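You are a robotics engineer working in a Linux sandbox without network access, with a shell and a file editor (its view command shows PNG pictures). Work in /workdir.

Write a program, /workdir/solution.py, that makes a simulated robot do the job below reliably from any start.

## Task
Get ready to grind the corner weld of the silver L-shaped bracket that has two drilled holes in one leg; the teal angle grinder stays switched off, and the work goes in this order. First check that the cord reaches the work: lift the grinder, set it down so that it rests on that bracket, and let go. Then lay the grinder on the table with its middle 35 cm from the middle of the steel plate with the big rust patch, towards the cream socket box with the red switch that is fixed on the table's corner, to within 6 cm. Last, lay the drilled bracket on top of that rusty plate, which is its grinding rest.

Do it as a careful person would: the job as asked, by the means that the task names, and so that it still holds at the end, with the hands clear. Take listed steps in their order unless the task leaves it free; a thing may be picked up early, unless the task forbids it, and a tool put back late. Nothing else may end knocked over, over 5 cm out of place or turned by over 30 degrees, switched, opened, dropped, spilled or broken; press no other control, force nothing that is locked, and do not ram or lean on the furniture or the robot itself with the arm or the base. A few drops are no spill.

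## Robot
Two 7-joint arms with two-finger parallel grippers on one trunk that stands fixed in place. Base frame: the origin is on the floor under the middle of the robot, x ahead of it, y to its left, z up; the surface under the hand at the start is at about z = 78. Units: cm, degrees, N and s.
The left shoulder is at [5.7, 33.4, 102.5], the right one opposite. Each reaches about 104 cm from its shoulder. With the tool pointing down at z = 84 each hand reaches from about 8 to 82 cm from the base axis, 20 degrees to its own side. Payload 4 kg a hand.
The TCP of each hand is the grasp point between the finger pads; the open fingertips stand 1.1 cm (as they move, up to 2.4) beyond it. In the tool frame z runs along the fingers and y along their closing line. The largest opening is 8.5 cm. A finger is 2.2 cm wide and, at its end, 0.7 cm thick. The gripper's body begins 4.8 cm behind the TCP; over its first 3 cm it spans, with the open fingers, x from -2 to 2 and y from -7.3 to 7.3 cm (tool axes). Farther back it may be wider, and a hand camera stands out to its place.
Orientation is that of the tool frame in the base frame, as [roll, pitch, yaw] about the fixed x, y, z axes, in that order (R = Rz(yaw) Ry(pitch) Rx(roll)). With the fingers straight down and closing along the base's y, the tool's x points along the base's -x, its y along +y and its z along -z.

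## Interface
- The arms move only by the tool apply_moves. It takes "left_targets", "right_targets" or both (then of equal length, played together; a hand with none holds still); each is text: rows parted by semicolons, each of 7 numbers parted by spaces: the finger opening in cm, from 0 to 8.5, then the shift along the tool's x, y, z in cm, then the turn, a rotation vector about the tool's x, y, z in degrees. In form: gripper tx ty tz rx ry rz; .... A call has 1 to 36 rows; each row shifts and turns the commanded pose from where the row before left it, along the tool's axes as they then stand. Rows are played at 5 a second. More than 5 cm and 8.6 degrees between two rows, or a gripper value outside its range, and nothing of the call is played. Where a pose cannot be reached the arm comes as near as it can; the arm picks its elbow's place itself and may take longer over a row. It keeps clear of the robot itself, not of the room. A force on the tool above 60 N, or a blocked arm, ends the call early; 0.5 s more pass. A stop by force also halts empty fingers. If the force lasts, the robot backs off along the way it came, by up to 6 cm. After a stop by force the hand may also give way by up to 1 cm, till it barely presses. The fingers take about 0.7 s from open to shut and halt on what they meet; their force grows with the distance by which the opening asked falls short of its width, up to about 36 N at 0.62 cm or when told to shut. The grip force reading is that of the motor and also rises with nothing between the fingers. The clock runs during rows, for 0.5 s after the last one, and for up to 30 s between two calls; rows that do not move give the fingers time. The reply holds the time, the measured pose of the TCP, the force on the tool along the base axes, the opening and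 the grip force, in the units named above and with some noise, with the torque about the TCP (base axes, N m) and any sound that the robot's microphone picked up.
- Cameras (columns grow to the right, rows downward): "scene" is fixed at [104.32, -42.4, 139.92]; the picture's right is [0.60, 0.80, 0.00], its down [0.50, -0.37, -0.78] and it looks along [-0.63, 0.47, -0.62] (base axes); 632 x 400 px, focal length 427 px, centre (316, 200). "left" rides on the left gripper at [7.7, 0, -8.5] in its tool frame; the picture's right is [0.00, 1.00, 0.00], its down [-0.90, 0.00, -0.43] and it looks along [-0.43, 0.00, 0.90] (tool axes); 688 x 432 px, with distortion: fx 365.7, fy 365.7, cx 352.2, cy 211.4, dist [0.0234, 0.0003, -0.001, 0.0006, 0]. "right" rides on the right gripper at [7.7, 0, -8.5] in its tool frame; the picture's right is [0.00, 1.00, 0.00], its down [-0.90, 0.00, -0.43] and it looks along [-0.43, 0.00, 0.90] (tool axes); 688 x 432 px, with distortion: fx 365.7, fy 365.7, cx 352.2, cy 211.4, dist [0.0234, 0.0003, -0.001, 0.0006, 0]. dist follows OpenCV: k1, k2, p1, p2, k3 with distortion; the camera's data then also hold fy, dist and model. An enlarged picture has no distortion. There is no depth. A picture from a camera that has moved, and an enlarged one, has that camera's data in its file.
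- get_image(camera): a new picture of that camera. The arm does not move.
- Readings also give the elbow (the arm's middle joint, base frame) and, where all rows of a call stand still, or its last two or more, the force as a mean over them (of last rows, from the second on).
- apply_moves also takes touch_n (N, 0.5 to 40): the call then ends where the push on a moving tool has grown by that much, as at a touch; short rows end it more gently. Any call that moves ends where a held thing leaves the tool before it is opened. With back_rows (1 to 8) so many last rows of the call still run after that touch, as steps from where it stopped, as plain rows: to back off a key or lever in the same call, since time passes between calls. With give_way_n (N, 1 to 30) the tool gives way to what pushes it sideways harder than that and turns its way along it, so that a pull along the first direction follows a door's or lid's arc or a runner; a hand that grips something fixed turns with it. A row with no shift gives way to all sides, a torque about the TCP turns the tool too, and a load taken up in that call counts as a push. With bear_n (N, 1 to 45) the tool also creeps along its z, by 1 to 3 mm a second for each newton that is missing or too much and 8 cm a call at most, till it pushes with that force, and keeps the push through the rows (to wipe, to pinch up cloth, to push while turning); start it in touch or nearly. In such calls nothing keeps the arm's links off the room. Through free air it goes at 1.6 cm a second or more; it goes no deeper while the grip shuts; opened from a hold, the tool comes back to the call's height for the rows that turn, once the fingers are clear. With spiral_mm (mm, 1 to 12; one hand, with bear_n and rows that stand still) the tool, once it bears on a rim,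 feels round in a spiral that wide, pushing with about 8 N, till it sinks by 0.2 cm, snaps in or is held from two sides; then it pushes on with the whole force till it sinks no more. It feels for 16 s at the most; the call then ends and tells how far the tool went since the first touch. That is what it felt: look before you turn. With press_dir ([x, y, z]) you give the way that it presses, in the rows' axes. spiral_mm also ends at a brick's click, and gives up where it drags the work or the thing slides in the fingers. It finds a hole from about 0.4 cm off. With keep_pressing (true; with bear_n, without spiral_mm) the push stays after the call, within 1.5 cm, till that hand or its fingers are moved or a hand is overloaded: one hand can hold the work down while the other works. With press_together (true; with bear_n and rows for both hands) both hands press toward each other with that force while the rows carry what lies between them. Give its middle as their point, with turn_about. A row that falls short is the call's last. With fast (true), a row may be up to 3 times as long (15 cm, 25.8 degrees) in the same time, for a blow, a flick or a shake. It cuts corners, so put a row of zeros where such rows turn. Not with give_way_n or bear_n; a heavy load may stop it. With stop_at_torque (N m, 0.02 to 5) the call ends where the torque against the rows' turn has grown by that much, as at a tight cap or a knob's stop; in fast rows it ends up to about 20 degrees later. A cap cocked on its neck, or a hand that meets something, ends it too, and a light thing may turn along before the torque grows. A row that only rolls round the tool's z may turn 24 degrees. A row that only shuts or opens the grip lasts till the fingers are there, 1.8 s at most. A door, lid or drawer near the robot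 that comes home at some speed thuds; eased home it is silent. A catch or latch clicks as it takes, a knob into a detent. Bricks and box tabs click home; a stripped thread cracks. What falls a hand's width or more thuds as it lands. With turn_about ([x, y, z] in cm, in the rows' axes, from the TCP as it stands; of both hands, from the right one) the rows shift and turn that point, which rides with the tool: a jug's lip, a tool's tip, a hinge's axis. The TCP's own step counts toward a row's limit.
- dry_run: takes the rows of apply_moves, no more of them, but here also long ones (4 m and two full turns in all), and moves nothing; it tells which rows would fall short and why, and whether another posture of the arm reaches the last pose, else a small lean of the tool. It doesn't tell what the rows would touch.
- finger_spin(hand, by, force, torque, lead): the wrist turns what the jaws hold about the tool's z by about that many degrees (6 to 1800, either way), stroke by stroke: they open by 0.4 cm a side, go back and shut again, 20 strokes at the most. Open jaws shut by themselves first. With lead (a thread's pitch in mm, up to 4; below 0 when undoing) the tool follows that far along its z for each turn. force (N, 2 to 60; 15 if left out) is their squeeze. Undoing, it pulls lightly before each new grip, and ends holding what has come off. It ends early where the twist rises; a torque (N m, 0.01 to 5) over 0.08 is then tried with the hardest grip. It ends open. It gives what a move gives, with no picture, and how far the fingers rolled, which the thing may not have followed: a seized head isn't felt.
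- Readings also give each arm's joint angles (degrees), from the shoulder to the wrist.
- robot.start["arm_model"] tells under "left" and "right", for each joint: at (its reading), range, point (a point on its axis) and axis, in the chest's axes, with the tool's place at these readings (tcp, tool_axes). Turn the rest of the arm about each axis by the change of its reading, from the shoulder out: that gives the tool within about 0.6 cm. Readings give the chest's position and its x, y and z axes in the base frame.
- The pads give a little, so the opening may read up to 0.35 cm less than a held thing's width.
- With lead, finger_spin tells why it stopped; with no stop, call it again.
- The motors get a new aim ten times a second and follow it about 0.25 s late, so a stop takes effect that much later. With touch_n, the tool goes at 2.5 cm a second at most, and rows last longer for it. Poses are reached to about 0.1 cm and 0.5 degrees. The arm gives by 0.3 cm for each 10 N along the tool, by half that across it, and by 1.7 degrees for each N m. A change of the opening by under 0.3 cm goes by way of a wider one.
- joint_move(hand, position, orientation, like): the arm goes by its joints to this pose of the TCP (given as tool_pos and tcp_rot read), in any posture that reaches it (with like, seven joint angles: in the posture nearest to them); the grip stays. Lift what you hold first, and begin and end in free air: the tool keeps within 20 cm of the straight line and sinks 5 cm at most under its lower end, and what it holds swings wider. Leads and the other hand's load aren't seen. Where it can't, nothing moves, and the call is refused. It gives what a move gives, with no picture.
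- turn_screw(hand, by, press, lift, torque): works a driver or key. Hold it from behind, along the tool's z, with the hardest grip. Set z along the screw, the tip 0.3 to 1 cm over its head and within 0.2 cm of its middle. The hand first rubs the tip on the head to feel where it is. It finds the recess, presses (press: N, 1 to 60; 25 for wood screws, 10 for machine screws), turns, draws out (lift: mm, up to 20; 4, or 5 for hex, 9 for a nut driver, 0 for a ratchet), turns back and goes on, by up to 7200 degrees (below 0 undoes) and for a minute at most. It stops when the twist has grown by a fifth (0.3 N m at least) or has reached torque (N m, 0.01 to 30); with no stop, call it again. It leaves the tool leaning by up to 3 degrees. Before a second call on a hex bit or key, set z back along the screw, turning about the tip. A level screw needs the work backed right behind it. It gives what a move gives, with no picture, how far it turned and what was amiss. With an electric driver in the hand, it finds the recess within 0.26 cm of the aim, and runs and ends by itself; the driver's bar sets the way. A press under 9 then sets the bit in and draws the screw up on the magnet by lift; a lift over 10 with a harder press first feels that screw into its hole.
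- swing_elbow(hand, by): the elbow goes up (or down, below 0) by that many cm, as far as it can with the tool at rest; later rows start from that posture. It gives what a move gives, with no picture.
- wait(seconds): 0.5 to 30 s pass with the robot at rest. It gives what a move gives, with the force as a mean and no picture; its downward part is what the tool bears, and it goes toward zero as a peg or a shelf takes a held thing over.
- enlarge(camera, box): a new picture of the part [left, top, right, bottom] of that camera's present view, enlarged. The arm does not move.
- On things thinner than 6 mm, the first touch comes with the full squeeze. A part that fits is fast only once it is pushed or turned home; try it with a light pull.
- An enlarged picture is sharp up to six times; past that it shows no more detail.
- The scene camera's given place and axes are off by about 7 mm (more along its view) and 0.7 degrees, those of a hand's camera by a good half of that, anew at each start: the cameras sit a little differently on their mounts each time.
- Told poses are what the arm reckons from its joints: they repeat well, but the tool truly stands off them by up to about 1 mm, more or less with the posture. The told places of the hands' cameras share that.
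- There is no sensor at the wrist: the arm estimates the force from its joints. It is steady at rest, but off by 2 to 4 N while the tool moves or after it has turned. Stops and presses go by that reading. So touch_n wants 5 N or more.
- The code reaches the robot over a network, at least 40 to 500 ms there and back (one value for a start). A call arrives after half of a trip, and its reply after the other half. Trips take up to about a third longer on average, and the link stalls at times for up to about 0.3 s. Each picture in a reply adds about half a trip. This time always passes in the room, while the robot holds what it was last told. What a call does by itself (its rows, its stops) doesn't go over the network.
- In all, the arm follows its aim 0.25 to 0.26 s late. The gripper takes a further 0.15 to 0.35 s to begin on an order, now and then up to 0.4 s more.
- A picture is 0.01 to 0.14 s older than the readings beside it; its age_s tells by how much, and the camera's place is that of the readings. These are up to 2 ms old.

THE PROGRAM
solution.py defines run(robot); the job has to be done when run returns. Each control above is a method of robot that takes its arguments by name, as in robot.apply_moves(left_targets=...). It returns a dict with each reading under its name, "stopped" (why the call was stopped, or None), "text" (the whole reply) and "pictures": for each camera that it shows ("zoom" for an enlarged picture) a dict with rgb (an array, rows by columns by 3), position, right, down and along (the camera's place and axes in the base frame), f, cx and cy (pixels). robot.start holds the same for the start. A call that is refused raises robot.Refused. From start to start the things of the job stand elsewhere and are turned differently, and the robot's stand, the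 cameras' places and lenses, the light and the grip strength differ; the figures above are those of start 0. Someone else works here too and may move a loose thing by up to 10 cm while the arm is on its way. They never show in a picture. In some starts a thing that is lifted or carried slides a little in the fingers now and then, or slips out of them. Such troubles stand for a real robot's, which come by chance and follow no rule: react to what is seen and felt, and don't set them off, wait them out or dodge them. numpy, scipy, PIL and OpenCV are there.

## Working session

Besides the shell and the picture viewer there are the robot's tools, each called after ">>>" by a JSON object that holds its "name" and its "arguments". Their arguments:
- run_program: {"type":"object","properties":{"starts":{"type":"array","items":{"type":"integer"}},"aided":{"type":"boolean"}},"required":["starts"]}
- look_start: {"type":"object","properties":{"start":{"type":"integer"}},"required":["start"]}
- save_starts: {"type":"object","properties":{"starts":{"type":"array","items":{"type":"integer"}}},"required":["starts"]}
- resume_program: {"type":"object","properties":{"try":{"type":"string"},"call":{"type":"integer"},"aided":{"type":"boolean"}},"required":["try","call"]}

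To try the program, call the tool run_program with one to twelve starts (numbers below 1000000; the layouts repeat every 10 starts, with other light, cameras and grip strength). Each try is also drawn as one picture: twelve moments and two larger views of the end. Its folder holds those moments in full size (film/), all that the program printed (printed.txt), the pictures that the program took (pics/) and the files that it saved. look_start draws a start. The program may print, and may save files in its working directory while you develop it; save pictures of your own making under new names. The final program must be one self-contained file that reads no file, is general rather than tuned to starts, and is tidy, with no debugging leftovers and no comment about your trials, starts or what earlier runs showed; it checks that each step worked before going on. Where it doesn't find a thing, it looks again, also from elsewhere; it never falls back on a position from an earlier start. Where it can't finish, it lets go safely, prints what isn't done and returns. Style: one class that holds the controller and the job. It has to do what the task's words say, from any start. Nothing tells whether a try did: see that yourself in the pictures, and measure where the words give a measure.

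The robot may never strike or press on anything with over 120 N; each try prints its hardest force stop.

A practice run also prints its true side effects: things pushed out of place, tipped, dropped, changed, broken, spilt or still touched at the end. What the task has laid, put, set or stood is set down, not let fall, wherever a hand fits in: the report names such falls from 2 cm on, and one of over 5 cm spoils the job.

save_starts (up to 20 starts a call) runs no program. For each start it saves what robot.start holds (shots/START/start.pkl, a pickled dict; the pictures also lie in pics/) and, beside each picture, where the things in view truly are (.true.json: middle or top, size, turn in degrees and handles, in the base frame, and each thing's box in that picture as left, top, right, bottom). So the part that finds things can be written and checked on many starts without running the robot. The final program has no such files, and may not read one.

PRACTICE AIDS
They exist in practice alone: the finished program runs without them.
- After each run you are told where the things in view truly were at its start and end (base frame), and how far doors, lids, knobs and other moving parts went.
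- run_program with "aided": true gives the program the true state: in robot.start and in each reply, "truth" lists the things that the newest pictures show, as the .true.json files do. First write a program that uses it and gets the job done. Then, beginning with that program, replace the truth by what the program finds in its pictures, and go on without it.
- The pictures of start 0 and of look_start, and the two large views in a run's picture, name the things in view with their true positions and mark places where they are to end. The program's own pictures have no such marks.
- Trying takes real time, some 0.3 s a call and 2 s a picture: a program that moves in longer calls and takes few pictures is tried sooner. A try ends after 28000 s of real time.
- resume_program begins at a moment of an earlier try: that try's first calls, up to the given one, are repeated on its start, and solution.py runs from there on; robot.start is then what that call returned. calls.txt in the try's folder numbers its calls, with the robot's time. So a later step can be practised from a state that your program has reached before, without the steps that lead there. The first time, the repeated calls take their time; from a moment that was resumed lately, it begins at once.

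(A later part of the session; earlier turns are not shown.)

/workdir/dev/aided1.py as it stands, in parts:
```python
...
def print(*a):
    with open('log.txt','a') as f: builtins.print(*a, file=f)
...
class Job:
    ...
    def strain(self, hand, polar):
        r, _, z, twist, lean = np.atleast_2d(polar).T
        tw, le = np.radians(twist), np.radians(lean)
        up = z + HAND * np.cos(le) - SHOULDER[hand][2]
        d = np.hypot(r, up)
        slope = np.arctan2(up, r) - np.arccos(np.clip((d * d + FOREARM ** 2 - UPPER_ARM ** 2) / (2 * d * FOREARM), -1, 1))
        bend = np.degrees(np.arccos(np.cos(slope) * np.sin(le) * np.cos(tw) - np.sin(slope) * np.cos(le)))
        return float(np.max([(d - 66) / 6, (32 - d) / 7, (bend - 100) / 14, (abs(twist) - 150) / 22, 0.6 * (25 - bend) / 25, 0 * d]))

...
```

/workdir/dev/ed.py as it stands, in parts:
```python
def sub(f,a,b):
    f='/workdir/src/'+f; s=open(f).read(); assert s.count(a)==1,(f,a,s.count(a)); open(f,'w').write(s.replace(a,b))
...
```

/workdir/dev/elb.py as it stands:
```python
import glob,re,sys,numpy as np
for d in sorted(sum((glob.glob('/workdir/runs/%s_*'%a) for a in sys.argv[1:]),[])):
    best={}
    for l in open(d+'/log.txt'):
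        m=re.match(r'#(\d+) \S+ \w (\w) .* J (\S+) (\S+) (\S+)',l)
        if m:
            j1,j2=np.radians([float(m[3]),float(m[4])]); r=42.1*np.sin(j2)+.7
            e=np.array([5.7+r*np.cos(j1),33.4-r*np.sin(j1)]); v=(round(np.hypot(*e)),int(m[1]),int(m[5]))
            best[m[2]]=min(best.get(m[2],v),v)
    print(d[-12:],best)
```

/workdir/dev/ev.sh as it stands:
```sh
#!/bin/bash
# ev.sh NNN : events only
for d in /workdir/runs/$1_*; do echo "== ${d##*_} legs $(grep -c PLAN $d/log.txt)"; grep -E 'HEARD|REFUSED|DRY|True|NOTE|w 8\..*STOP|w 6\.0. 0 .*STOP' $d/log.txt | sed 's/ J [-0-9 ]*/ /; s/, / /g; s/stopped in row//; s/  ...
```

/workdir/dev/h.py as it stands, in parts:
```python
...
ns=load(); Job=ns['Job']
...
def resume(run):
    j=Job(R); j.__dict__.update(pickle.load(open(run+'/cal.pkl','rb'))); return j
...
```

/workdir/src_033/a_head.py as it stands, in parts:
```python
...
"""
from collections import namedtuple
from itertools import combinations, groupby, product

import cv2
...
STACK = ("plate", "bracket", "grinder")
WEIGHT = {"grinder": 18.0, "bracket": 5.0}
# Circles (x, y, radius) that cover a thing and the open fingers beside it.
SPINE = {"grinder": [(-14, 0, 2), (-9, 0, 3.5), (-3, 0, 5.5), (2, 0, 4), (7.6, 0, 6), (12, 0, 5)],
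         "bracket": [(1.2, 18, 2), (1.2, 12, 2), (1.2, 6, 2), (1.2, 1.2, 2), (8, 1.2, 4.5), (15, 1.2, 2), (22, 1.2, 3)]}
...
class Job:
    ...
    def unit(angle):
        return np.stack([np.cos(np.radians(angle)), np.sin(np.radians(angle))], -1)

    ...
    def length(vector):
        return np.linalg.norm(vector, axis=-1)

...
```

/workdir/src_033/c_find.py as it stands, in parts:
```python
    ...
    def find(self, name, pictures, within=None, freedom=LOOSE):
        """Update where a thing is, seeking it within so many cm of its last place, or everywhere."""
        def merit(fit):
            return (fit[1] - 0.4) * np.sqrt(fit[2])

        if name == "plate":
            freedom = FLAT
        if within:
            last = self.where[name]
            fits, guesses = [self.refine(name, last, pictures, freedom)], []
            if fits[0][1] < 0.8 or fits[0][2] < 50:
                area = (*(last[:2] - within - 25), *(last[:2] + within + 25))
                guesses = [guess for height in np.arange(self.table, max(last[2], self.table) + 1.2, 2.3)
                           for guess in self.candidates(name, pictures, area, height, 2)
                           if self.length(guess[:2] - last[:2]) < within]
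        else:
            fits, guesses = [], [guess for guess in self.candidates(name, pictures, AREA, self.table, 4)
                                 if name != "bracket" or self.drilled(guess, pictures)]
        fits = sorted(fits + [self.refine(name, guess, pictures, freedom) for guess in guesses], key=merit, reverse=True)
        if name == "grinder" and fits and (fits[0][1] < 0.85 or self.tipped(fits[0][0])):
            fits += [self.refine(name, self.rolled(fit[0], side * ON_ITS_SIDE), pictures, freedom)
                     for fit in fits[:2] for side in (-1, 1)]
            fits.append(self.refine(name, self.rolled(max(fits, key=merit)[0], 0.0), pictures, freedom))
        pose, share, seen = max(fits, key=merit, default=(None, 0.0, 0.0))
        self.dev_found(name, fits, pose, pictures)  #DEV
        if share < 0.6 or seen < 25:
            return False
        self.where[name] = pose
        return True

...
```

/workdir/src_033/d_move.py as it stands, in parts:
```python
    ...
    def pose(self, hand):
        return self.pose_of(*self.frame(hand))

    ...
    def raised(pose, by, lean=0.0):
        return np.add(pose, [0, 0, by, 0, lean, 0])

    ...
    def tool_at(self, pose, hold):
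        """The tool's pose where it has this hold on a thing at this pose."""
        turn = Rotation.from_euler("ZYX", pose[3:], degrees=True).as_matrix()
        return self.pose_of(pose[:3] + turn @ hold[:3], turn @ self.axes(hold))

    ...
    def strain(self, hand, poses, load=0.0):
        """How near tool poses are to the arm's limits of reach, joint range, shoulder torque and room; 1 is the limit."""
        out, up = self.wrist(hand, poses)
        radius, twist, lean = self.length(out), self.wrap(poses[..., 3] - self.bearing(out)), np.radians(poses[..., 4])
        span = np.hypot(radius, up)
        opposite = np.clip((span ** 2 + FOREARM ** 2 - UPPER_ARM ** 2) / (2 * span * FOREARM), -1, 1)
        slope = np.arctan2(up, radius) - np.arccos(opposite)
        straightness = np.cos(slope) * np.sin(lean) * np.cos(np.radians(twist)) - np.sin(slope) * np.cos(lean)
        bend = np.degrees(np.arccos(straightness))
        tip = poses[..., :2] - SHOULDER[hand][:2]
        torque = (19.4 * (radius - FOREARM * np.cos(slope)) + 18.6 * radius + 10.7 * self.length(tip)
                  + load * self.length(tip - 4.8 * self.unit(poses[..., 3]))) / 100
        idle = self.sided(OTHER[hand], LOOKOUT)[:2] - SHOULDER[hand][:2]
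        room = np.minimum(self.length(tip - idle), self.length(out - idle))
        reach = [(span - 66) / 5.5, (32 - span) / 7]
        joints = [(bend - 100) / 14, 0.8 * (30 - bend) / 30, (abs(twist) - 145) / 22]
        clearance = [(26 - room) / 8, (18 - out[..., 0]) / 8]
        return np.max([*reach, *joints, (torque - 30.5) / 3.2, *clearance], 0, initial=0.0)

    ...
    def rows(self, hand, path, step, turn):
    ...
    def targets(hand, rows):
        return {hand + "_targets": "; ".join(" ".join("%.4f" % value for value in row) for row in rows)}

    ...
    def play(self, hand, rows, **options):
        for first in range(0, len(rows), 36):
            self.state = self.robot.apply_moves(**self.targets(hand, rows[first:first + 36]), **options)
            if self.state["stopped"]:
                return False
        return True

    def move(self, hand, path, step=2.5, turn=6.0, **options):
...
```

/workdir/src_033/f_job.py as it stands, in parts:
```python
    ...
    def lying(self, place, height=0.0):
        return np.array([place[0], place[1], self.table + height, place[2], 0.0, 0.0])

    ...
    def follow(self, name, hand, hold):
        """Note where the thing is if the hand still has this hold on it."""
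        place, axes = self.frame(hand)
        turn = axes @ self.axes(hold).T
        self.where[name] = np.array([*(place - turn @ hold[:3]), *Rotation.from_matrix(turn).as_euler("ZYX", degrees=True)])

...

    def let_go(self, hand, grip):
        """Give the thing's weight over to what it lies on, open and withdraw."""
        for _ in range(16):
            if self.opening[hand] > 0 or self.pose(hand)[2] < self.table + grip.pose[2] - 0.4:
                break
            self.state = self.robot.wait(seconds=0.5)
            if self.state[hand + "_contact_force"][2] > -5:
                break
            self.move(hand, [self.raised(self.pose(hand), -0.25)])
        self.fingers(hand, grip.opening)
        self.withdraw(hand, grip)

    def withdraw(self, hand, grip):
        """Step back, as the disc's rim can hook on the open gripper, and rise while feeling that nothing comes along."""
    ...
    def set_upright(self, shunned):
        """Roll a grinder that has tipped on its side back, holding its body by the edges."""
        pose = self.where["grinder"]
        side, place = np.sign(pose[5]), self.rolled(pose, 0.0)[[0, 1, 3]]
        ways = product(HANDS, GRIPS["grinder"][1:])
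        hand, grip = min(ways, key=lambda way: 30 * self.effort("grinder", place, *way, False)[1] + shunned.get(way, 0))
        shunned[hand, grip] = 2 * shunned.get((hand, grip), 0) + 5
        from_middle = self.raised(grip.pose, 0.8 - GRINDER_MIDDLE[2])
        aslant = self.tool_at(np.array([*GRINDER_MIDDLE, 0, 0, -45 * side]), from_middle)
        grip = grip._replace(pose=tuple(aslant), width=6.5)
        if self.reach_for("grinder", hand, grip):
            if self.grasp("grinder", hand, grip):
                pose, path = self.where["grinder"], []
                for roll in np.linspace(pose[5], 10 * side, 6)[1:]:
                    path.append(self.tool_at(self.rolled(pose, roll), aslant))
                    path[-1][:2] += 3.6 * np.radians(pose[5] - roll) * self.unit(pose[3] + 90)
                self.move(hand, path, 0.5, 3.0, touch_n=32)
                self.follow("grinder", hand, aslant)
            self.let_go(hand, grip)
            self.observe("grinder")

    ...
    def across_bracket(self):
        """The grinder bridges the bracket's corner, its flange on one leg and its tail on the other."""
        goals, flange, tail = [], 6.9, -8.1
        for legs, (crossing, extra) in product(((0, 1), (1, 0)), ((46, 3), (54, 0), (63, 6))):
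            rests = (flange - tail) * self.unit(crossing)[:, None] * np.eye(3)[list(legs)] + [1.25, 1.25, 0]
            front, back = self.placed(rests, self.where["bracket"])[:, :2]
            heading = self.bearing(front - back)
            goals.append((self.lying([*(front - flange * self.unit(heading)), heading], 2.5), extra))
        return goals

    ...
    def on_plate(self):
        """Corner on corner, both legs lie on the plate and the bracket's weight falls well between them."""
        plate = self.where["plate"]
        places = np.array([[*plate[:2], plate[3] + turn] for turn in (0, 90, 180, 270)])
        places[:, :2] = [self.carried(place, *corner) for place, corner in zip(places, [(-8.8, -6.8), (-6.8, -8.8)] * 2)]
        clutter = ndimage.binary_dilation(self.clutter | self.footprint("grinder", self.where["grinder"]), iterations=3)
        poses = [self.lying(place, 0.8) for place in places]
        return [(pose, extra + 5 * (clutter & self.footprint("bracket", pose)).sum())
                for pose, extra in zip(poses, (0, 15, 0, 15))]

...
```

```bash
cd /workdir; PYTHONPATH=dev python3 - <<'P'
from ed import *
sub('d_move.py','0.8 * (30 - bend) / 30','0.6 * (25 - bend) / 25')
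sub('d_move.py','''        for first in range(0, len(rows), 36):
            self.state = self.robot.apply_moves(**self.targets(hand, rows[first:first + 36]), **options)
            if self.state["stopped"]:
                return False
        return True
''','''        """Play the rows in short calls. Between them, watch the force and lift an elbow that nears the trunk's post."""
        force = np.array(self.state[hand + "_contact_force"])
        calls = np.cumsum([max(self.length(row[1:4]) / 14, self.length(row[4:]) / 11, 1 / 35) for row in rows]).astype(int)
        for call in np.unique(calls):
            if self.length(self.state[hand + "_contact_force"] - force) > options.get("touch_n", 60):
                return False
            self.state = self.robot.apply_moves(**self.targets(hand, np.array(rows)[calls == call]), **options)
            if self.state["stopped"]:
                return False
            if self.length(self.state[hand + "_elbow"][:2]) < 12 and np.any(rows[0][1:]):
                with suppress(self.robot.Refused):
                    self.state = self.robot.swing_elbow(hand=hand, by=10)
        return True
''')
sub('a_head.py','from collections import namedtuple\n','from collections import namedtuple\nfrom contextlib import suppress\n')
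sub('a_head.py','WEIGHT = {"grinder": 18.0, "bracket": 5.0}\n','WEIGHT = {"grinder": 18.0, "bracket": 5.0}\nREST_HEIGHT = {"grinder": 2.5, "bracket": 0.8}\n')
sub('c_find.py','if share < 0.6 or seen < 25:','if share < 0.6 or seen < 18:')
sub('f_job.py','''    def let_go(self, hand, grip):
        """Give the thing's weight over to what it lies on, open and withdraw."""
        for _ in range(16):
            if self.opening[hand] > 0 or self.pose(hand)[2] < self.table + grip.pose[2] - 0.4:
                break
            self.state = self.robot.wait(seconds=0.5)
            if self.state[hand + "_contact_force"][2] > -5:
                break
''','''    def let_go(self, name, hand, grip):
        """Give the thing's weight over to what it lies on, open and withdraw."""
        for _ in range(28):
            height = self.pose(hand)[2] - self.table - grip.pose[2]
            if self.opening[hand] > 0 or self.state[hand + "_gripper_width"] < 0.7 * grip.width or height < -0.4:
                break
            self.state = self.robot.wait(seconds=0.5)
            if self.state[hand + "_contact_force"][2] > (-5 if height < REST_HEIGHT[name] + 1 else 3):
                break
''')
s=open('src/f_job.py').read()
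s=s.replace('''                self.follow("grinder", hand, aslant)
            self.let_go(hand, grip)''','''                self.follow("grinder", hand, aslant)
            self.let_go("grinder", hand, grip)''').replace('self.let_go(hand, grip)','self.let_go(name, hand, grip)')
open('src/f_job.py','w').write(s)
sub('f_job.py','''        """The grinder bridges the bracket's corner, its flange on one leg and its tail on the other."""''','''        """The grinder bridges the bracket's corner, flange on one leg and tail on the other, best with its cord this way."""''')
sub('f_job.py','''            goals.append((self.lying([*(front - flange * self.unit(heading)), heading], 2.5), extra))''','''            pose = self.lying([*(front - flange * self.unit(heading)), heading], REST_HEIGHT["grinder"])
            goals.append((pose, extra + 20 * (1 - self.unit(heading)[0])))''')
sub('f_job.py','self.lying(place, 0.8)','self.lying(place, REST_HEIGHT["bracket"])')
sub('f_job.py','''        """The grinder bridges the bracket's corner, flange on one leg and tail on the other, best with its cord this way."""''','''        """The grinder bridges the corner, flange on one leg and tail on the other, best with its cord toward the robot."""''')
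P
grep -n "let_go" src/*.py; python3 - <<'P'
import sys; sys.path.insert(0,'/workdir/dev')
from h import *
j=resume('runs/033_start510'); g=ns['GRIPS']['grinder'][1]
print(j.tool_at(np.array([0,0,3.3,0,0,-45.]), j.raised(g.pose,0.8-3.3)))
P
./build.sh; sed -i 's/HEARD|REFUSED/HEARD| s [lr] |REFUSED/' dev/ev.sh
```

```text
src/f_job.py:131:    def let_go(self, name, hand, grip):
src/f_job.py:175:            self.let_go("grinder", hand, grip)
src/f_job.py:197:                    self.let_go(name, hand, grip)
[ -3.     0.57   3.87  -0.    32.   -45.  ]
1079 solution.py
```

>>> {"name": "run_program", "arguments": {"starts": [551,571,581,591,522,526]}}

```text
start 551: the program ran to its end; ended at 447 s after 230 calls; force stops 0; side effects: none; picture: runs/036_start551/film.png
truly, at the start (base frame, cm): angle grinder middle [79.5, -20.0, 81.3], turned 177.0 degrees; drilled steel bracket middle [33.5, 15.0, 79.3], turned -83.0 degrees; work table top [60.0, 10.0, 78.0], turned -90.0 degrees; rusty base plate middle [57.1, 17.4, 78.4], turned -90.0 degrees; steel bracket middle [50.7, 44.1, 79.3], turned -83.0 degrees; fine grinding disc middle [50.0, -50.0, 78.9], turned -90.0 degrees
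truly, at the end (base frame, cm): angle grinder middle [72.6, -13.8, 81.3], turned -23.0 degrees; drilled steel bracket middle [60.1, 13.8, 80.0], turned 1.0 degrees; work table top [60.0, 10.0, 78.0], turned -90.0 degrees; rusty base plate middle [57.1, 17.4, 78.4], turned -90.0 degrees; steel bracket middle [50.7, 44.1, 79.3], turned -83.0 degrees; fine grinding disc middle [50.0, -50.0, 78.9], turned -90.0 degrees; weld spatter middle [37.9, 40.9, 78.1], turned -130.0 degrees; steel bracket middle [51.9, 68.9, 79.3], turned -70.0 degrees
truly, parts that move: grinder switch slides from 0 (shut) to 10 (open) mm: -0 at the start, -0 to -0 on the way, -0 at the end; socket switch turns from -10 (shut) to 10 (open) degrees: 10 at the start, 10 to 10 on the way, 10 at the end
The job is done.

start 571: the program ran to its end; ended at 432 s after 211 calls; force stops 0; side effects: none; picture: runs/036_start571/film.png
truly, at the start (base frame, cm): angle grinder middle [79.5, -20.0, 81.3], turned 177.0 degrees; drilled steel bracket middle [33.5, 15.0, 79.3], turned -83.0 degrees; work table top [60.0, 10.0, 78.0], turned -90.0 degrees; rusty base plate middle [57.1, 17.4, 78.4], turned -90.0 degrees; fine grinding disc middle [50.0, -50.0, 78.9], turned -90.0 degrees; weld spatter middle [37.9, 40.9, 78.1], turned -130.0 degrees; steel bracket middle [50.7, 44.1, 79.3], turned -83.0 degrees
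truly, at the end (base frame, cm): angle grinder middle [72.9, -12.8, 81.6], turned -35.0 degrees; drilled steel bracket middle [59.8, 13.9, 80.0], turned 0.0 degrees; work table top [60.0, 10.0, 78.0], turned -90.0 degrees; rusty base plate middle [57.1, 17.4, 78.4], turned -90.0 degrees; steel bracket middle [50.7, 44.1, 79.3], turned -83.0 degrees; fine grinding disc middle [50.0, -50.0, 78.9], turned -90.0 degrees; weld spatter middle [37.9, 40.9, 78.1], turned -130.0 degrees; steel bracket middle [51.9, 68.9, 79.3], turned -70.0 degrees
truly, parts that move: grinder switch slides from 0 (shut) to 10 (open) mm: -0 at the start, -0 to -0 on the way, 0 at the end; socket switch turns from -10 (shut) to 10 (open) degrees: 10 at the start, 10 to 10 on the way, 10 at the end
The job is done.

start 581: the program ran to its end; ended at 424 s after 211 calls; force stops 0; side effects: none; picture: runs/036_start581/film.png
truly, at the start (base frame, cm): angle grinder middle [79.5, -20.0, 81.3], turned 177.0 degrees; drilled steel bracket middle [33.5, 15.0, 79.3], turned -83.0 degrees; work table top [60.0, 10.0, 78.0], turned -90.0 degrees; rusty base plate middle [57.1, 17.4, 78.4], turned -90.0 degrees; steel bracket middle [50.7, 44.1, 79.3], turned -83.0 degrees; fine grinding disc middle [50.0, -50.0, 78.9], turned -90.0 degrees; spigot tube middle [71.0, 63.5, 79.0], turned 7.0 degrees
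truly, at the end (base frame, cm): angle grinder middle [73.0, -13.9, 81.3], turned -27.0 degrees; drilled steel bracket middle [59.9, 13.8, 80.0], turned 0.0 degrees; work table top [60.0, 10.0, 78.0], turned -90.0 degrees; rusty base plate middle [57.1, 17.4, 78.4], turned -90.0 degrees; steel bracket middle [50.7, 44.1, 79.3], turned -83.0 degrees; fine grinding disc middle [50.0, -50.0, 78.9], turned -90.0 degrees; weld spatter middle [38.0, 40.9, 78.1], turned -130.0 degrees; steel bracket middle [52.0, 68.9, 79.3], turned -70.0 degrees
truly, parts that move: grinder switch slides from 0 (shut) to 10 (open) mm: -0 at the start, -0 to -0 on the way, -0 at the end; socket switch turns from -10 (shut) to 10 (open) degrees: 10 at the start, 10 to 10 on the way, 10 at the end
The job is done.

start 591: the program ran to its end; ended at 511 s after 225 calls; force stops 0; side effects: none; picture: runs/036_start591/film.png
truly, at the start (base frame, cm): angle grinder middle [79.5, -20.0, 81.3], turned 177.0 degrees; drilled steel bracket middle [33.5, 15.0, 79.3], turned -83.0 degrees; work table top [60.0, 10.0, 78.0], turned -90.0 degrees; rusty base plate middle [57.1, 17.4, 78.4], turned -90.0 degrees; fine grinding disc middle [50.0, -50.0, 78.9], turned -90.0 degrees; weld spatter middle [38.0, 40.9, 78.1], turned -130.0 degrees; steel bracket middle [50.7, 44.1, 79.3], turned -83.0 degrees; fibre sanding disc middle [71.2, -53.5, 78.1], turned -90.0 degrees; fibre sanding disc middle [73.2, -48.2, 78.2], turned -60.0 degrees; fibre sanding disc middle [74.0, -49.1, 78.4], turned -20.0 degrees
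truly, at the end (base frame, cm): angle grinder middle [72.9, -13.9, 81.3], turned -26.0 degrees; drilled steel bracket middle [60.1, 13.7, 80.0], turned 0.0 degrees; work table top [60.0, 10.0, 78.0], turned -90.0 degrees; rusty base plate middle [57.1, 17.4, 78.4], turned -90.0 degrees; steel bracket middle [50.7, 44.1, 79.3], turned -83.0 degrees; fine grinding disc middle [50.0, -50.0, 78.9], turned -90.0 degrees; weld spatter middle [38.0, 40.9, 78.1], turned -130.0 degrees; steel bracket middle [52.0, 68.9, 79.3], turned -70.0 degrees
truly, parts that move: grinder switch slides from 0 (shut) to 10 (open) mm: -0 at the start, -0 to -0 on the way, -0 at the end; socket switch turns from -10 (shut) to 10 (open) degrees: 10 at the start, 10 to 10 on the way, 10 at the end
The job is done.

start 522: the program ran to its end; ended at 491 s after 225 calls; force stops 0; side effects: none; picture: runs/036_start522/film.png
truly, at the start (base frame, cm): angle grinder middle [64.1, -23.1, 81.3], turned 141.0 degrees; drilled steel bracket middle [43.5, 10.0, 79.3], turned -83.0 degrees; work table top [70.0, 5.0, 78.0], turned -90.0 degrees; rusty base plate middle [75.3, 7.2, 78.4], turned -90.0 degrees; coarse grinding disc middle [55.3, -15.9, 86.3], turned 141.0 degrees; grinder switch middle [64.5, -19.2, 81.0], slid to -0.0 (shut 0.0, open 1.0); weld spatter middle [48.0, 35.9, 78.1], turned -130.0 degrees; steel bracket middle [60.7, 39.1, 79.3], turned -83.0 degrees; fine grinding disc middle [60.0, -55.0, 78.9], turned -90.0 degrees
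truly, at the end (base frame, cm): angle grinder middle [89.5, -25.0, 81.3], turned 0.0 degrees; drilled steel bracket middle [78.1, 3.8, 80.0], turned 0.0 degrees; work table top [70.0, 5.0, 78.0], turned -90.0 degrees; rusty base plate middle [75.3, 7.2, 78.4], turned -90.0 degrees; steel bracket middle [60.7, 39.1, 79.3], turned -83.0 degrees; weld spatter middle [48.0, 35.9, 78.1], turned -130.0 degrees; fine grinding disc middle [60.0, -55.0, 78.9], turned -90.0 degrees; steel bracket middle [62.0, 63.9, 79.3], turned -70.0 degrees
truly, parts that move: grinder switch slides from 0 (shut) to 10 (open) mm: -0 at the start, -0 to -0 on the way, 0 at the end
The job is done.

start 526: the program ran to its end; ended at 418 s after 221 calls; force stops 0; side effects: none; picture: runs/036_start526/film.png
truly, at the start (base frame, cm): angle grinder middle [37.8, -45.8, 81.3], turned 91.0 degrees; drilled steel bracket middle [33.5, 10.0, 79.3], turned -83.0 degrees; work table top [60.0, 5.0, 78.0], turned -90.0 degrees; rusty base plate middle [64.8, 3.4, 78.4], turned -90.0 degrees; coarse grinding disc middle [37.6, -34.5, 86.3], turned 91.0 degrees; grinder switch middle [41.1, -43.6, 81.0], slid to -0.0 (shut 0.0, open 1.0); weld spatter middle [38.0, 35.9, 78.1], turned -130.0 degrees; steel bracket middle [50.7, 39.1, 79.3], turned -83.0 degrees; fine grinding disc middle [50.0, -55.0, 78.9], turned -90.0 degrees
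truly, at the end (base frame, cm): angle grinder middle [79.2, -28.4, 81.3], turned -34.0 degrees; drilled steel bracket middle [67.7, 0.0, 80.0], turned 0.0 degrees; work table top [60.0, 5.0, 78.0], turned -90.0 degrees; rusty base plate middle [64.8, 3.4, 78.4], turned -90.0 degrees; steel bracket middle [50.7, 39.1, 79.3], turned -83.0 degrees; fine grinding disc middle [50.0, -55.0, 78.9], turned -90.0 degrees; weld spatter middle [38.0, 35.9, 78.1], turned -130.0 degrees; steel bracket middle [52.0, 63.9, 79.3], turned -70.0 degrees
truly, parts that move: grinder switch slides from 0 (shut) to 10 (open) mm: -0 at the start, -0 to -0 on the way, -0 at the end
The job is done.
```

```bash
cd /workdir; dev/ev.sh 036; grep -h PLAN runs/036*/log.txt | grep '|'; python3 dev/elb.py 036
```

```text
== start522 legs 5
NOTE leg failed
#182 417.1 s r 39.47 18.03 90.45 6.8 -38.3 F 1 0 -1 w 6.0 0 
#186 421.4 s r 41.14 18.35 87.92 6.6 -37.9 F 1 0 -1 w 6.0 0 
== start526 legs 5
NOTE leg failed
#142 288.1 s r 39.09 12.7 93.58 -30.6 -36.0 F 0 1 -1 w 8.52 0 
#146 291.3 s r 40.62 11.91 91.22 -30.1 -36.0 F 0 0 -2 w 8.52 0 
== start551 legs 5
#95 213.3 a l 44.32 14.71 84.0 -38.1 -35.1 F -1 1 3 w 8.51 0 STOP  4
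#135 273.5 a l 51.32 -4.49 81.32 -21.1 -34.0 F -2 2 1 w 8.51 0 STOP  2
#176 353.0 a r 79.04 -17.01 81.16 -30.6 -35.9 F -1 1 1 w 8.51 0 STOP  3
== start571 legs 5
NOTE changed grinder [0.26 0.77 -0.01 -6.13 0.17 0.75]
== start581 legs 5
== start591 legs 5
#131 311.8 a l 51.51 -5.03 81.2 -21.4 -32.6 F -3 0 1 w 8.53 0 STOP  2
PLAN grinder 113.61 r0s>[58, -23, 471] r0A>[46, -5, 351] | l0A>[49, 14, -29]
PLAN grinder 119.76 l0A>[51, -5, -20] l0s>[63, -17, -20] | r1s>[90, -25, 0]
PLAN grinder 102.72 r0A>[38, -7, 361] | l0A>[39, 14, -38]
PLAN grinder 141.74 r3s>[44, -8, 282] | l0A>[39, 18, -38]
PLAN grinder 117.52 l0A>[45, -2, -22] | r0A>[60, -14, -22] r0s>[73, -14, 330]
PLAN grinder 144.34 r3s>[43, -8, 297] | l0A>[39, 19, -38]
PLAN grinder 112.84 l0A>[45, -2, -22] | r0A>[60, -14, -22] r0s>[73, -14, 330]
PLAN grinder 143.13 r3s>[43, -8, 297] | l0A>[39, 18, -38]
PLAN grinder 113.92 l0A>[45, -3, -22] | r0A>[60, -15, -22] r0s>[73, -14, 330]
PLAN grinder 141.44 r3s>[44, -8, 282] | l0A>[39, 18, -38]
PLAN grinder 112.08 l0A>[45, -3, -22] | r0A>[60, -15, -22] r0s>[73, -14, 330]
036_start522 {'r': (7, 181, 29), 'l': (13, 74, 28)}
036_start526 {'r': (10, 141, 19), 'l': (12, 77, 26)}
036_start551 {'r': (18, 149, 21), 'l': (19, 126, 26)}
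036_start571 {'r': (18, 137, 22), 'l': (15, 122, 40)}
036_start581 {'r': (19, 139, 21), 'l': (15, 127, 36)}
036_start591 {'r': (18, 145, 22), 'l': (32, 78, -13)}
```

```bash
cd /workdir; f() { sed 's/, / /g; s/stopped in row//; s/ (\(left\|right\) hand): the.*//' runs/036_start$1/log.txt | grep -v -E "stays (plate|bracket)| w [lr] "; }; for s in 522 526; do f $s | grep -B16 "leg failed" | grep -v "w 8\.5. 0 J[-0-9 ]*$"; echo; done; f 522 | grep -E "^#1(7[5-9]|8[0-9]) "; f 526 | grep -E "^#1(3[6-9]|4[0-8]) "
```

```text
#48 128.0 a r 57.79 -13.01 83.79 69.0 -32.7 F 0 -1 -18 w 7.6 33 J -13 43 -28 103 -25 23 85  
#49 129.9 a r 57.31 -11.83 83.71 57.7 -32.8 F 0 1 -17 w 7.6 33 J -9 41 -27 109 -31 12 77  
#50 131.9 a r 56.49 -10.63 83.8 46.2 -33.1 F 0 -1 -17 w 7.6 33 J -3 38 -26 114 -36 2 68  
#51 134.2 a r 56.16 -9.46 84.48 36.2 -32.7 F -2 1 -19 w 7.6 33 J 2 37 -27 116 -77 -7 96  
#52 136.2 a r 54.94 -8.43 83.9 23.9 -32.9 F 1 0 -19 w 7.6 33 J 3 39 -36 118 -74 -24 78  
#53 138.1 a r 54.31 -7.65 83.71 13.0 -33.2 F -1 -1 -17 w 7.6 33 J 9 40 -36 117 -80 -34 69  
#54 140.1 a r 54.0 -7.19 83.7 6.2 -33.1 F -1 0 -18 w 7.6 32 J 14 41 -35 115 -85 -38 66 STOP  5
#55 143.8 a r 53.99 -7.22 81.52 5.9 -32.0 F 0 -1 -14 w 7.6 33 J 14 43 -34 115 -82 -37 63 STOP  13
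#57 146.2 a r 54.06 -7.28 81.51 5.6 -32.0 F 4 0 -8 w 7.6 32 J 14 43 -34 115 -82 -37 63  
#59 148.7 a r 53.97 -7.28 81.5 5.9 -32.1 F 2 -3 -3 w 7.6 32 J 14 43 -34 115 -82 -37 62  
  find grinder [46.32 -7.95 77.91 6.41 0.32 -0.06] 0.96/219
NOTE leg failed

  stays grinder 0.96 57.0
#80 177.4 a l 44.98 -6.67 81.48 0.6 -36.2 F 2 2 1 w 7.61 26 J 79 45 26 107 46 20 -105  
#81 179.4 a l 45.04 -6.71 82.77 0.3 -34.4 F 2 -2 -20 w 7.61 26 J 76 42 21 105 44 24 -101  
#82 180.5 a l 45.02 -6.45 83.85 0.6 -32.6 F -1 0 -18 w 7.61 26 J 72 40 18 104 41 27 -96  
  stays grinder 0.9 62.4
hold [0.0 0.0 0.0 0.0 0.0 0.0] 
#85 182.6 a l 44.85 -6.84 86.28 -4.4 -32.9 F -8 -2 16 w 5.52 14 J 71 36 17 107 43 23 -92 STOP  4
#86 184.3 a l 44.87 -6.7 86.98 -4.7 -33.3 F -4 3 7 w 3.0 24 J 71 35 17 107 43 24 -91 STOP  5
  find grinder [40.85 -6.92 78.12 -3.03 0.38 -0.42] 0.95/223
NOTE leg failed

#177 411.0 j r 39.51 17.95 101.87 6.6 -37.8 F 2 0 0 w 8.48 0 J 89 32 26 82 25 52 -75  
#181 415.6 a r 39.46 18.0 90.42 6.9 -38.3 F 2 0 -1 w 6.0 0 J 91 42 29 91 27 37 -84  
#182 417.1 s r 39.47 18.03 90.45 6.8 -38.3 F 1 0 -1 w 6.0 0 J 86 41 21 91 35 39 -91  
#185 419.8 a r 41.18 18.35 87.87 6.6 -37.9 F 1 1 -1 w 6.0 0 J 84 44 21 90 35 36 -91  
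#186 421.4 s r 41.14 18.35 87.92 6.6 -37.9 F 1 0 -1 w 6.0 0 J 77 43 8 90 47 40 -99  
#187 426.9 a r 46.65 19.04 80.79 6.7 -37.8 F -2 -1 1 w 6.0 0 J 73 52 11 86 49 32 -100  
#136 272.7 j l 39.97 47.0 113.97 -62.0 -65.1 F 0 2 0 w 8.52 0 J -86 27 -35 94 -43 95 121  
#137 284.7 j r 38.92 12.85 102.05 -30.6 -36.0 F 0 1 0 w 8.52 0 J 82 41 20 64 23 82 -101  
#141 287.2 a r 39.11 12.72 93.57 -30.6 -36.1 F 0 0 0 w 8.52 0 J 82 45 19 72 23 72 -107  
#142 288.1 s r 39.09 12.7 93.58 -30.6 -36.0 F 0 1 -1 w 8.52 0 J 82 45 19 72 23 72 -107  
#145 289.9 a r 40.65 11.88 91.15 -30.1 -36.0 F 1 2 -1 w 8.52 0 J 81 46 20 75 24 67 -107  
#146 291.3 s r 40.62 11.91 91.22 -30.1 -36.0 F 0 0 -2 w 8.52 0 J 74 45 6 75 34 70 -114  
#147 296.5 a r 45.17 9.29 83.9 -30.6 -35.9 F 1 2 1 w 8.52 0 J 70 51 8 79 36 59 -116  
```

```bash
cd /workdir; f() { sed 's/, / /g; s/stopped in row//; s/ (\(left\|right\) hand): the.*//' runs/036_start$1/log.txt | grep -v -E "stays (plate|bracket)| w [lr] "; }; f 551 | grep -B3 -A6 -E "w 8\.5.*STOP" | cut -c1-120
```

```text
#91 206.6 a l 45.36 13.86 84.02 -37.9 -34.7 F 4 -3 1 w 7.59 35 J -25 46 -63 138 -54 -35 80  
#93 210.7 a l 45.34 13.87 84.14 -37.7 -33.1 F 1 -2 -1 w 8.51 0 J -23 43 -60 136 -58 -31 82  
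#94 211.9 a l 45.04 14.12 83.99 -38.2 -35.4 F 12 -11 13 w 8.51 0 J -25 46 -63 139 -51 -36 77  
#95 213.3 a l 44.32 14.71 84.0 -38.1 -35.1 F -1 1 3 w 8.51 0 J -26 46 -63 140 -50 -36 76 STOP  4
#96 215.0 a l 44.64 14.35 84.34 -37.5 -33.4 F 0 1 3 w 8.51 0 J -24 42 -61 138 -56 -31 79  
#97 216.2 a l 43.58 15.25 84.21 -38.0 -32.9 F 1 0 0 w 8.51 0 J -26 42 -61 140 -54 -31 79  
#98 218.9 a l 41.93 16.47 87.48 -37.5 -33.0 F -2 2 2 w 8.51 0 J -32 33 -65 141 -62 -23 83  
#99 220.7 a l 38.8 18.91 93.34 -37.7 -33.3 F -2 0 3 w 8.51 0 J -35 4 -47 141 -62 13 85  
#100 222.3 a l 38.76 18.86 101.92 -37.7 -33.2 F 0 -1 1 w 8.51 0 J -38 -12 -39 130 -44 40 65  
  find grinder [38.72 19.06 80.94 -36.97 3.47 0.63] 0.94/211
--
#131 266.9 a l 52.03 -4.91 81.33 -21.6 -33.2 F 4 2 -4 w 7.59 34 J 60 42 20 109 -138 -1 111  
#133 271.2 a l 51.91 -4.86 81.41 -21.4 -32.4 F 2 0 -1 w 8.51 0 J 58 42 17 108 -136 -3 110  
#134 272.4 a l 51.39 -4.55 81.29 -21.1 -34.2 F 9 -3 4 w 8.51 0 J 64 42 25 111 -136 3 107  
#135 273.5 a l 51.32 -4.49 81.32 -21.1 -34.0 F -2 2 1 w 8.51 0 J 64 42 25 111 -136 3 107 STOP  2
#136 274.3 a l 50.85 -4.45 81.4 -21.3 -32.6 F -1 4 -1 w 8.51 0 J 61 41 21 110 -134 -1 107  
#137 276.3 a l 49.93 -4.05 81.34 -21.4 -32.1 F -2 1 1 w 8.51 0 J 62 41 21 112 -134 -1 107  
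#138 279.1 a l 47.89 -3.31 84.68 -21.4 -32.6 F 0 0 0 w 8.51 0 J 63 35 20 115 -133 -4 106  
#139 281.1 a l 44.4 -1.76 90.74 -21.5 -32.6 F 2 -2 1 w 8.51 0 J 61 24 13 118 -135 -15 110  
#140 282.8 a l 44.4 -1.87 101.94 -21.3 -32.2 F -1 0 0 w 8.51 0 J 50 13 -2 106 -152 -35 131  
  find grinder [44.82 -2.0 78.36 -18.45 3.67 -0.44] 0.95/224
--
#172 346.9 a r 79.9 -17.31 81.32 -29.7 -35.7 F -4 -2 -1 w 7.59 35 J 29 61 14 62 27 38 -72  
#174 350.5 a r 79.86 -17.21 81.39 -29.8 -35.6 F 0 0 0 w 8.51 0 J 29 61 14 62 27 39 -72  
#175 351.8 a r 79.22 -17.13 81.15 -30.4 -36.0 F 6 -3 2 w 8.51 1 J 30 60 15 64 27 38 -74  
#176 353.0 a r 79.04 -17.01 81.16 -30.6 -35.9 F -1 1 1 w 8.51 0 J 30 60 15 64 27 38 -74 STOP  3
#177 354.6 a r 78.89 -16.69 81.35 -29.7 -35.8 F -2 0 0 w 8.51 0 J 30 60 14 64 27 38 -74  
#178 355.8 a r 77.97 -16.08 81.34 -29.7 -35.3 F 0 0 -1 w 8.51 0 J 31 59 14 66 27 38 -74  
#179 358.6 a r 75.94 -14.9 84.68 -29.6 -35.8 F 0 1 0 w 8.51 0 J 34 55 15 69 27 39 -75  
#180 360.5 a r 72.3 -13.07 90.34 -30.2 -35.4 F -2 0 -2 w 8.51 0 J 37 48 16 73 26 44 -75  
#181 362.2 a r 72.41 -12.98 101.91 -29.7 -35.8 F -1 1 -2 w 8.51 0 J 36 41 14 62 24 59 -66  
  find grinder [72.68 -13.86 77.92 -23.12 -0.14 0.08] 0.96/222
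```

```bash
cd /workdir && wc -l src/*.py && cat build.sh && cat src/a_head.py src/d_move.py
```

```text
   97 src/a_head.py
  121 src/b_camera.py
  296 src/c_find.py
  136 src/d_move.py
  109 src/e_plan.py
  277 src/f_job.py
   43 src/g_dev.py
 1079 total
#!/bin/bash
# ./build.sh [final]
cd /workdir
if [ "$1" = final ]; then cat src/*.py | grep -v '#DEV' > solution.py; else cat src/*.py > solution.py; fi
python3 -c "import ast;ast.parse(open('solution.py').read())" && wc -l solution.py
"""Rest the angle grinder on the drilled bracket, lay it aside, then lay the bracket on the rusty plate.

Units are cm, degrees and N, in the base frame.
A tool pose is [x, y, z, yaw, lean, roll]: yaw is where the camera side faces, lean tips the wrist away from that side.
A thing's pose is [x, y, z, heading, pitch, roll], with z the height of what it lies on.
"""
from collections import namedtuple
from contextlib import suppress
from itertools import combinations, groupby, product

import cv2
import numpy as np
from scipy import ndimage, sparse
from scipy.optimize import least_squares
from scipy.sparse.csgraph import dijkstra
from scipy.spatial.transform import Rotation

HANDS = ("right", "left")
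OTHER = {"right": "left", "left": "right"}
MIRROR = {"right": 1.0, "left": -1.0}
SHOULDER = {"right": np.array([5.7, -33.4, 102.5]), "left": np.array([5.7, 33.4, 102.5])}
UPPER_ARM, FOREARM, HAND = 42.1, 31.4, 31.0
CAMERA_AT, CAMERA_LOOK = np.array([7.7, 0.0, -8.5]), np.array([-0.4305, 0.0, 0.9026])
OPEN = 8.5
AREA = (5.0, -90.0, 125.0, 90.0)

# A convex piece of a thing: its colour as colours() gives it, how far off it is no longer that colour, and whether
# its outline is sharp enough to measure.
Part = namedtuple("Part", "points colour spread sharp")
# How freely a fit may change each number of a thing's pose.
FLAT = np.array([5, 5, 0.003, 20, 0.01, 0.01])
LOOSE = np.array([5, 5, 1.0, 20, 4, 4])
SNUG = np.array([0.04, 0.04, 0.04, 0.2, 0.3, 0.5])

# Tool poses of the right hand, z above the table; the left hand's are their mirror images.
# The table is surveyed from VIEWS, and an idle hand watches from LOOKOUT.
VIEWS = np.array([[37, -30, 39, 150, 15, 0], [55, -20, 38, 90, 32, 0], [65, -26, 36, 10, 35, 0],
                  [68, -47, 38, -20, 50, 0], [46, -48, 38, 10, 25, 0]], float)
LOOKOUT = np.array([40, -47, 36, 62, 65, 0], float)

# A way to hold a thing: the tool's pose in the thing's frame, the width between the pads, the opening to come with,
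# and whether it serves to lift, and to slide along the table. Only the flange grip, where the disc's rim bears on the
# gripper, keeps the grinder level in the air. All grips stay clear of its switch.
Grip = namedtuple("Grip", "pose width opening lifts slides")
GRIPS = {"grinder": [Grip((7.6, 0, 3.4, 0, 36, 0), 7.6, OPEN, True, True)]
         + [Grip((-3.0, 0, 3.3, turn, lean, 0), 6.0, OPEN, False, True) for turn, lean in ((0, 32), (180, 0), (180, 20))],
         "bracket": [Grip((8.0, 1.25, 2.75 + lean / 200, turn, lean, 0), 2.5, 6.0, True, False)
                     for turn in (0, 180) for lean in (0, 20, 38)]}
GRINDER_MIDDLE, ON_ITS_SIDE = np.array([0.0, 0.0, 3.3]), 78.0
STACK = ("plate", "bracket", "grinder")
WEIGHT = {"grinder": 18.0, "bracket": 5.0}
REST_HEIGHT = {"grinder": 2.5, "bracket": 0.8}
# Circles (x, y, radius) that cover a thing and the open fingers beside it.
SPINE = {"grinder": [(-14, 0, 2), (-9, 0, 3.5), (-3, 0, 5.5), (2, 0, 4), (7.6, 0, 6), (12, 0, 5)],
         "bracket": [(1.2, 18, 2), (1.2, 12, 2), (1.2, 6, 2), (1.2, 1.2, 2), (8, 1.2, 4.5), (15, 1.2, 2), (22, 1.2, 3)]}
LOW_CARRY, HIGH_CARRY, FREE_HEIGHT = 2.4, 5.8, 24.0


class Job:
    def __init__(self, robot):
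        self.robot = robot
        self.state = robot.start
        self.opening = dict.fromkeys(HANDS, OPEN)
        self.table = 78.0
        self.mount = {camera: np.zeros(6) for camera in (*HANDS, "scene")}
        self.white = {}
        self.shapes = self.make_shapes()
        self.where = {}
        self.box = self.extent = self.clutter = None

    # ---- geometry

    @staticmethod
    def wrap(angle):
        return (angle + 180.0) % 360.0 - 180.0

    @staticmethod
    def unit(angle):
        return np.stack([np.cos(np.radians(angle)), np.sin(np.radians(angle))], -1)

    @staticmethod
    def bearing(vector):
        return np.degrees(np.arctan2(vector[..., 1], vector[..., 0]))

    @staticmethod
    def length(vector):
        return np.linalg.norm(vector, axis=-1)

    @staticmethod
    def placed(points, pose):
        """Points of a thing's own frame in the base frame."""
        return Rotation.from_euler("ZYX", pose[3:], degrees=True).apply(points) + pose[:3]

    def frame(self, hand):
        return (np.array(self.state[hand + "_tool_pos"], float),
                Rotation.from_euler("xyz", self.state[hand + "_tcp_rot"], degrees=True).as_matrix())

    # ---- moving the arms

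    @staticmethod
    def axes(pose):
        return Rotation.from_euler("ZXY", [pose[3], pose[5], -pose[4]], degrees=True).as_matrix() * [1, -1, -1]

    @staticmethod
    def pose_of(place, axes):
        yaw, roll, pitch = Rotation.from_matrix(axes * [1, -1, -1]).as_euler("ZXY", degrees=True)
        return np.array([*place, yaw, -pitch, roll])

    def pose(self, hand):
        return self.pose_of(*self.frame(hand))

    def sided(self, hand, pose):
        return self.raised(pose * [1, MIRROR[hand], 1, MIRROR[hand], 1, 1], self.table)

    @staticmethod
    def raised(pose, by, lean=0.0):
        return np.add(pose, [0, 0, by, 0, lean, 0])

    def backed(self, pose, by):
        return pose - by * np.array([*self.axes(pose)[:, 2], 0, 0, 0])

    def tool_at(self, pose, hold):
        """The tool's pose where it has this hold on a thing at this pose."""
        turn = Rotation.from_euler("ZYX", pose[3:], degrees=True).as_matrix()
        return self.pose_of(pose[:3] + turn @ hold[:3], turn @ self.axes(hold))

    def hold_on(self, pose, hand):
        """The tool's pose in the frame of a thing at this pose."""
        turn, (place, axes) = Rotation.from_euler("ZYX", pose[3:], degrees=True).as_matrix(), self.frame(hand)
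        return self.pose_of(turn.T @ (place - pose[:3]), turn.T @ axes)

    def wrist(self, hand, poses):
        """The wrist from the shoulder: its level offset and its height."""
        lean = np.radians(poses[..., 4])
        out = poses[..., :2] - HAND * np.sin(lean)[..., None] * self.unit(poses[..., 3]) - SHOULDER[hand][:2]
        return out, poses[..., 2] + HAND * np.cos(lean) - SHOULDER[hand][2]

    def strain(self, hand, poses, load=0.0):
        """How near tool poses are to the arm's limits of reach, joint range, shoulder torque and room; 1 is the limit."""
        out, up = self.wrist(hand, poses)
        radius, twist, lean = self.length(out), self.wrap(poses[..., 3] - self.bearing(out)), np.radians(poses[..., 4])
        span = np.hypot(radius, up)
        opposite = np.clip((span ** 2 + FOREARM ** 2 - UPPER_ARM ** 2) / (2 * span * FOREARM), -1, 1)
        slope = np.arctan2(up, radius) - np.arccos(opposite)
        straightness = np.cos(slope) * np.sin(lean) * np.cos(np.radians(twist)) - np.sin(slope) * np.cos(lean)
        bend = np.degrees(np.arccos(straightness))
        tip = poses[..., :2] - SHOULDER[hand][:2]
        torque = (19.4 * (radius - FOREARM * np.cos(slope)) + 18.6 * radius + 10.7 * self.length(tip)
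                  + load * self.length(tip - 4.8 * self.unit(poses[..., 3]))) / 100
        idle = self.sided(OTHER[hand], LOOKOUT)[:2] - SHOULDER[hand][:2]
        room = np.minimum(self.length(tip - idle), self.length(out - idle))
        reach = [(span - 66) / 5.5, (32 - span) / 7]
        joints = [(bend - 100) / 14, 0.6 * (25 - bend) / 25, (abs(twist) - 145) / 22]
        clearance = [(26 - room) / 8, (18 - out[..., 0]) / 8]
        return np.max([*reach, *joints, (torque - 30.5) / 3.2, *clearance], 0, initial=0.0)

    def above(self, hand, pose):
        """A pose in free air over this one, drawn in as far as the reach needs."""
        high = np.array([*pose[:2], max(pose[2], self.table + FREE_HEIGHT), *pose[3:5], 0])
        out, up = self.wrist(hand, high)
        high[:2] -= out * max(0.0, 1 - np.sqrt(max(68 ** 2 - up ** 2, 0)) / self.length(out))
        return high

    def rows(self, hand, path, step, turn):
        place, axes = self.frame(hand)
        rows = []
        for pose in path:
            shift = pose[:3] - place
            spin = Rotation.from_matrix(axes.T @ self.axes(pose)).as_rotvec(degrees=True)
            count = int(max(self.length(shift) / step, self.length(spin) / turn)) + 1
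            for _ in range(count):
                rows.append([self.opening[hand], *(axes.T @ shift / count), *(spin / count)])
                axes = axes @ Rotation.from_rotvec(spin / count, degrees=True).as_matrix()
            place = pose[:3]
        return rows

    @staticmethod
    def targets(hand, rows):
        return {hand + "_targets": "; ".join(" ".join("%.4f" % value for value in row) for row in rows)}

    def reachable(self, hand, path):
        path = path[:-1:len(path) // 28 + 1] + path[-1:]
        return "short" not in self.robot.dry_run(**self.targets(hand, self.rows(hand, path, 100, 90)))["text"]

    def play(self, hand, rows, **options):
        """Play the rows in short calls. Between them, watch the force and lift an elbow that nears the trunk's post."""
        force = np.array(self.state[hand + "_contact_force"])
        calls = np.cumsum([max(self.length(row[1:4]) / 14, self.length(row[4:]) / 11, 1 / 35) for row in rows]).astype(int)
        for call in np.unique(calls):
            if self.length(self.state[hand + "_contact_force"] - force) > options.get("touch_n", 60):
                return False
            self.state = self.robot.apply_moves(**self.targets(hand, np.array(rows)[calls == call]), **options)
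            if self.state["stopped"]:
                return False
            if self.length(self.state[hand + "_elbow"][:2]) < 12 and np.any(rows[0][1:]):
                with suppress(self.robot.Refused):
                    self.state = self.robot.swing_elbow(hand=hand, by=10)
        return True

    def move(self, hand, path, step=2.5, turn=6.0, **options):
        """Go through the poses on straight lines; tells whether the tool got there unhindered."""
        done = self.play(hand, self.rows(hand, path, step, turn), **options)
        return done and self.length(self.pose(hand)[:3] - path[-1][:3]) < 1.5

    def fingers(self, hand, opening):
        self.opening[hand] = opening
        self.play(hand, [[opening, 0, 0, 0, 0, 0, 0]] * 3)

    def travel(self, hand, pose):
        """Take the empty hand through free air to a pose, elbow up."""
        if self.pose(hand)[2] < self.table + FREE_HEIGHT - 2:
            self.move(hand, [self.above(hand, self.pose(hand))])
        azimuth = self.bearing(self.wrist(hand, pose)[0])
        like = [MIRROR[hand] * float(azimuth), 40, 0, 75, 0, 70, MIRROR[hand] * float(self.wrap(pose[3] - azimuth))]
        for stations in ([pose], [self.sided(hand, VIEWS[-1]), pose]):
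            try:
                for station in stations:
                    orientation = Rotation.from_matrix(self.axes(station)).as_euler("xyz", degrees=True)
                    self.state = self.robot.joint_move(hand=hand, position=station[:3].tolist(),
                                                       orientation=orientation.tolist(), like=like)
            except self.robot.Refused:
                continue
            if self.length(self.pose(hand)[:3] - pose[:3]) < 2:
                return True
        return False

    def parked(self, hand):
        return self.length(self.pose(hand)[:3] - self.sided(hand, LOOKOUT)[:3]) < 2

    def park(self, hand):
        if not self.parked(hand):
            self.travel(hand, self.sided(hand, LOOKOUT))
```

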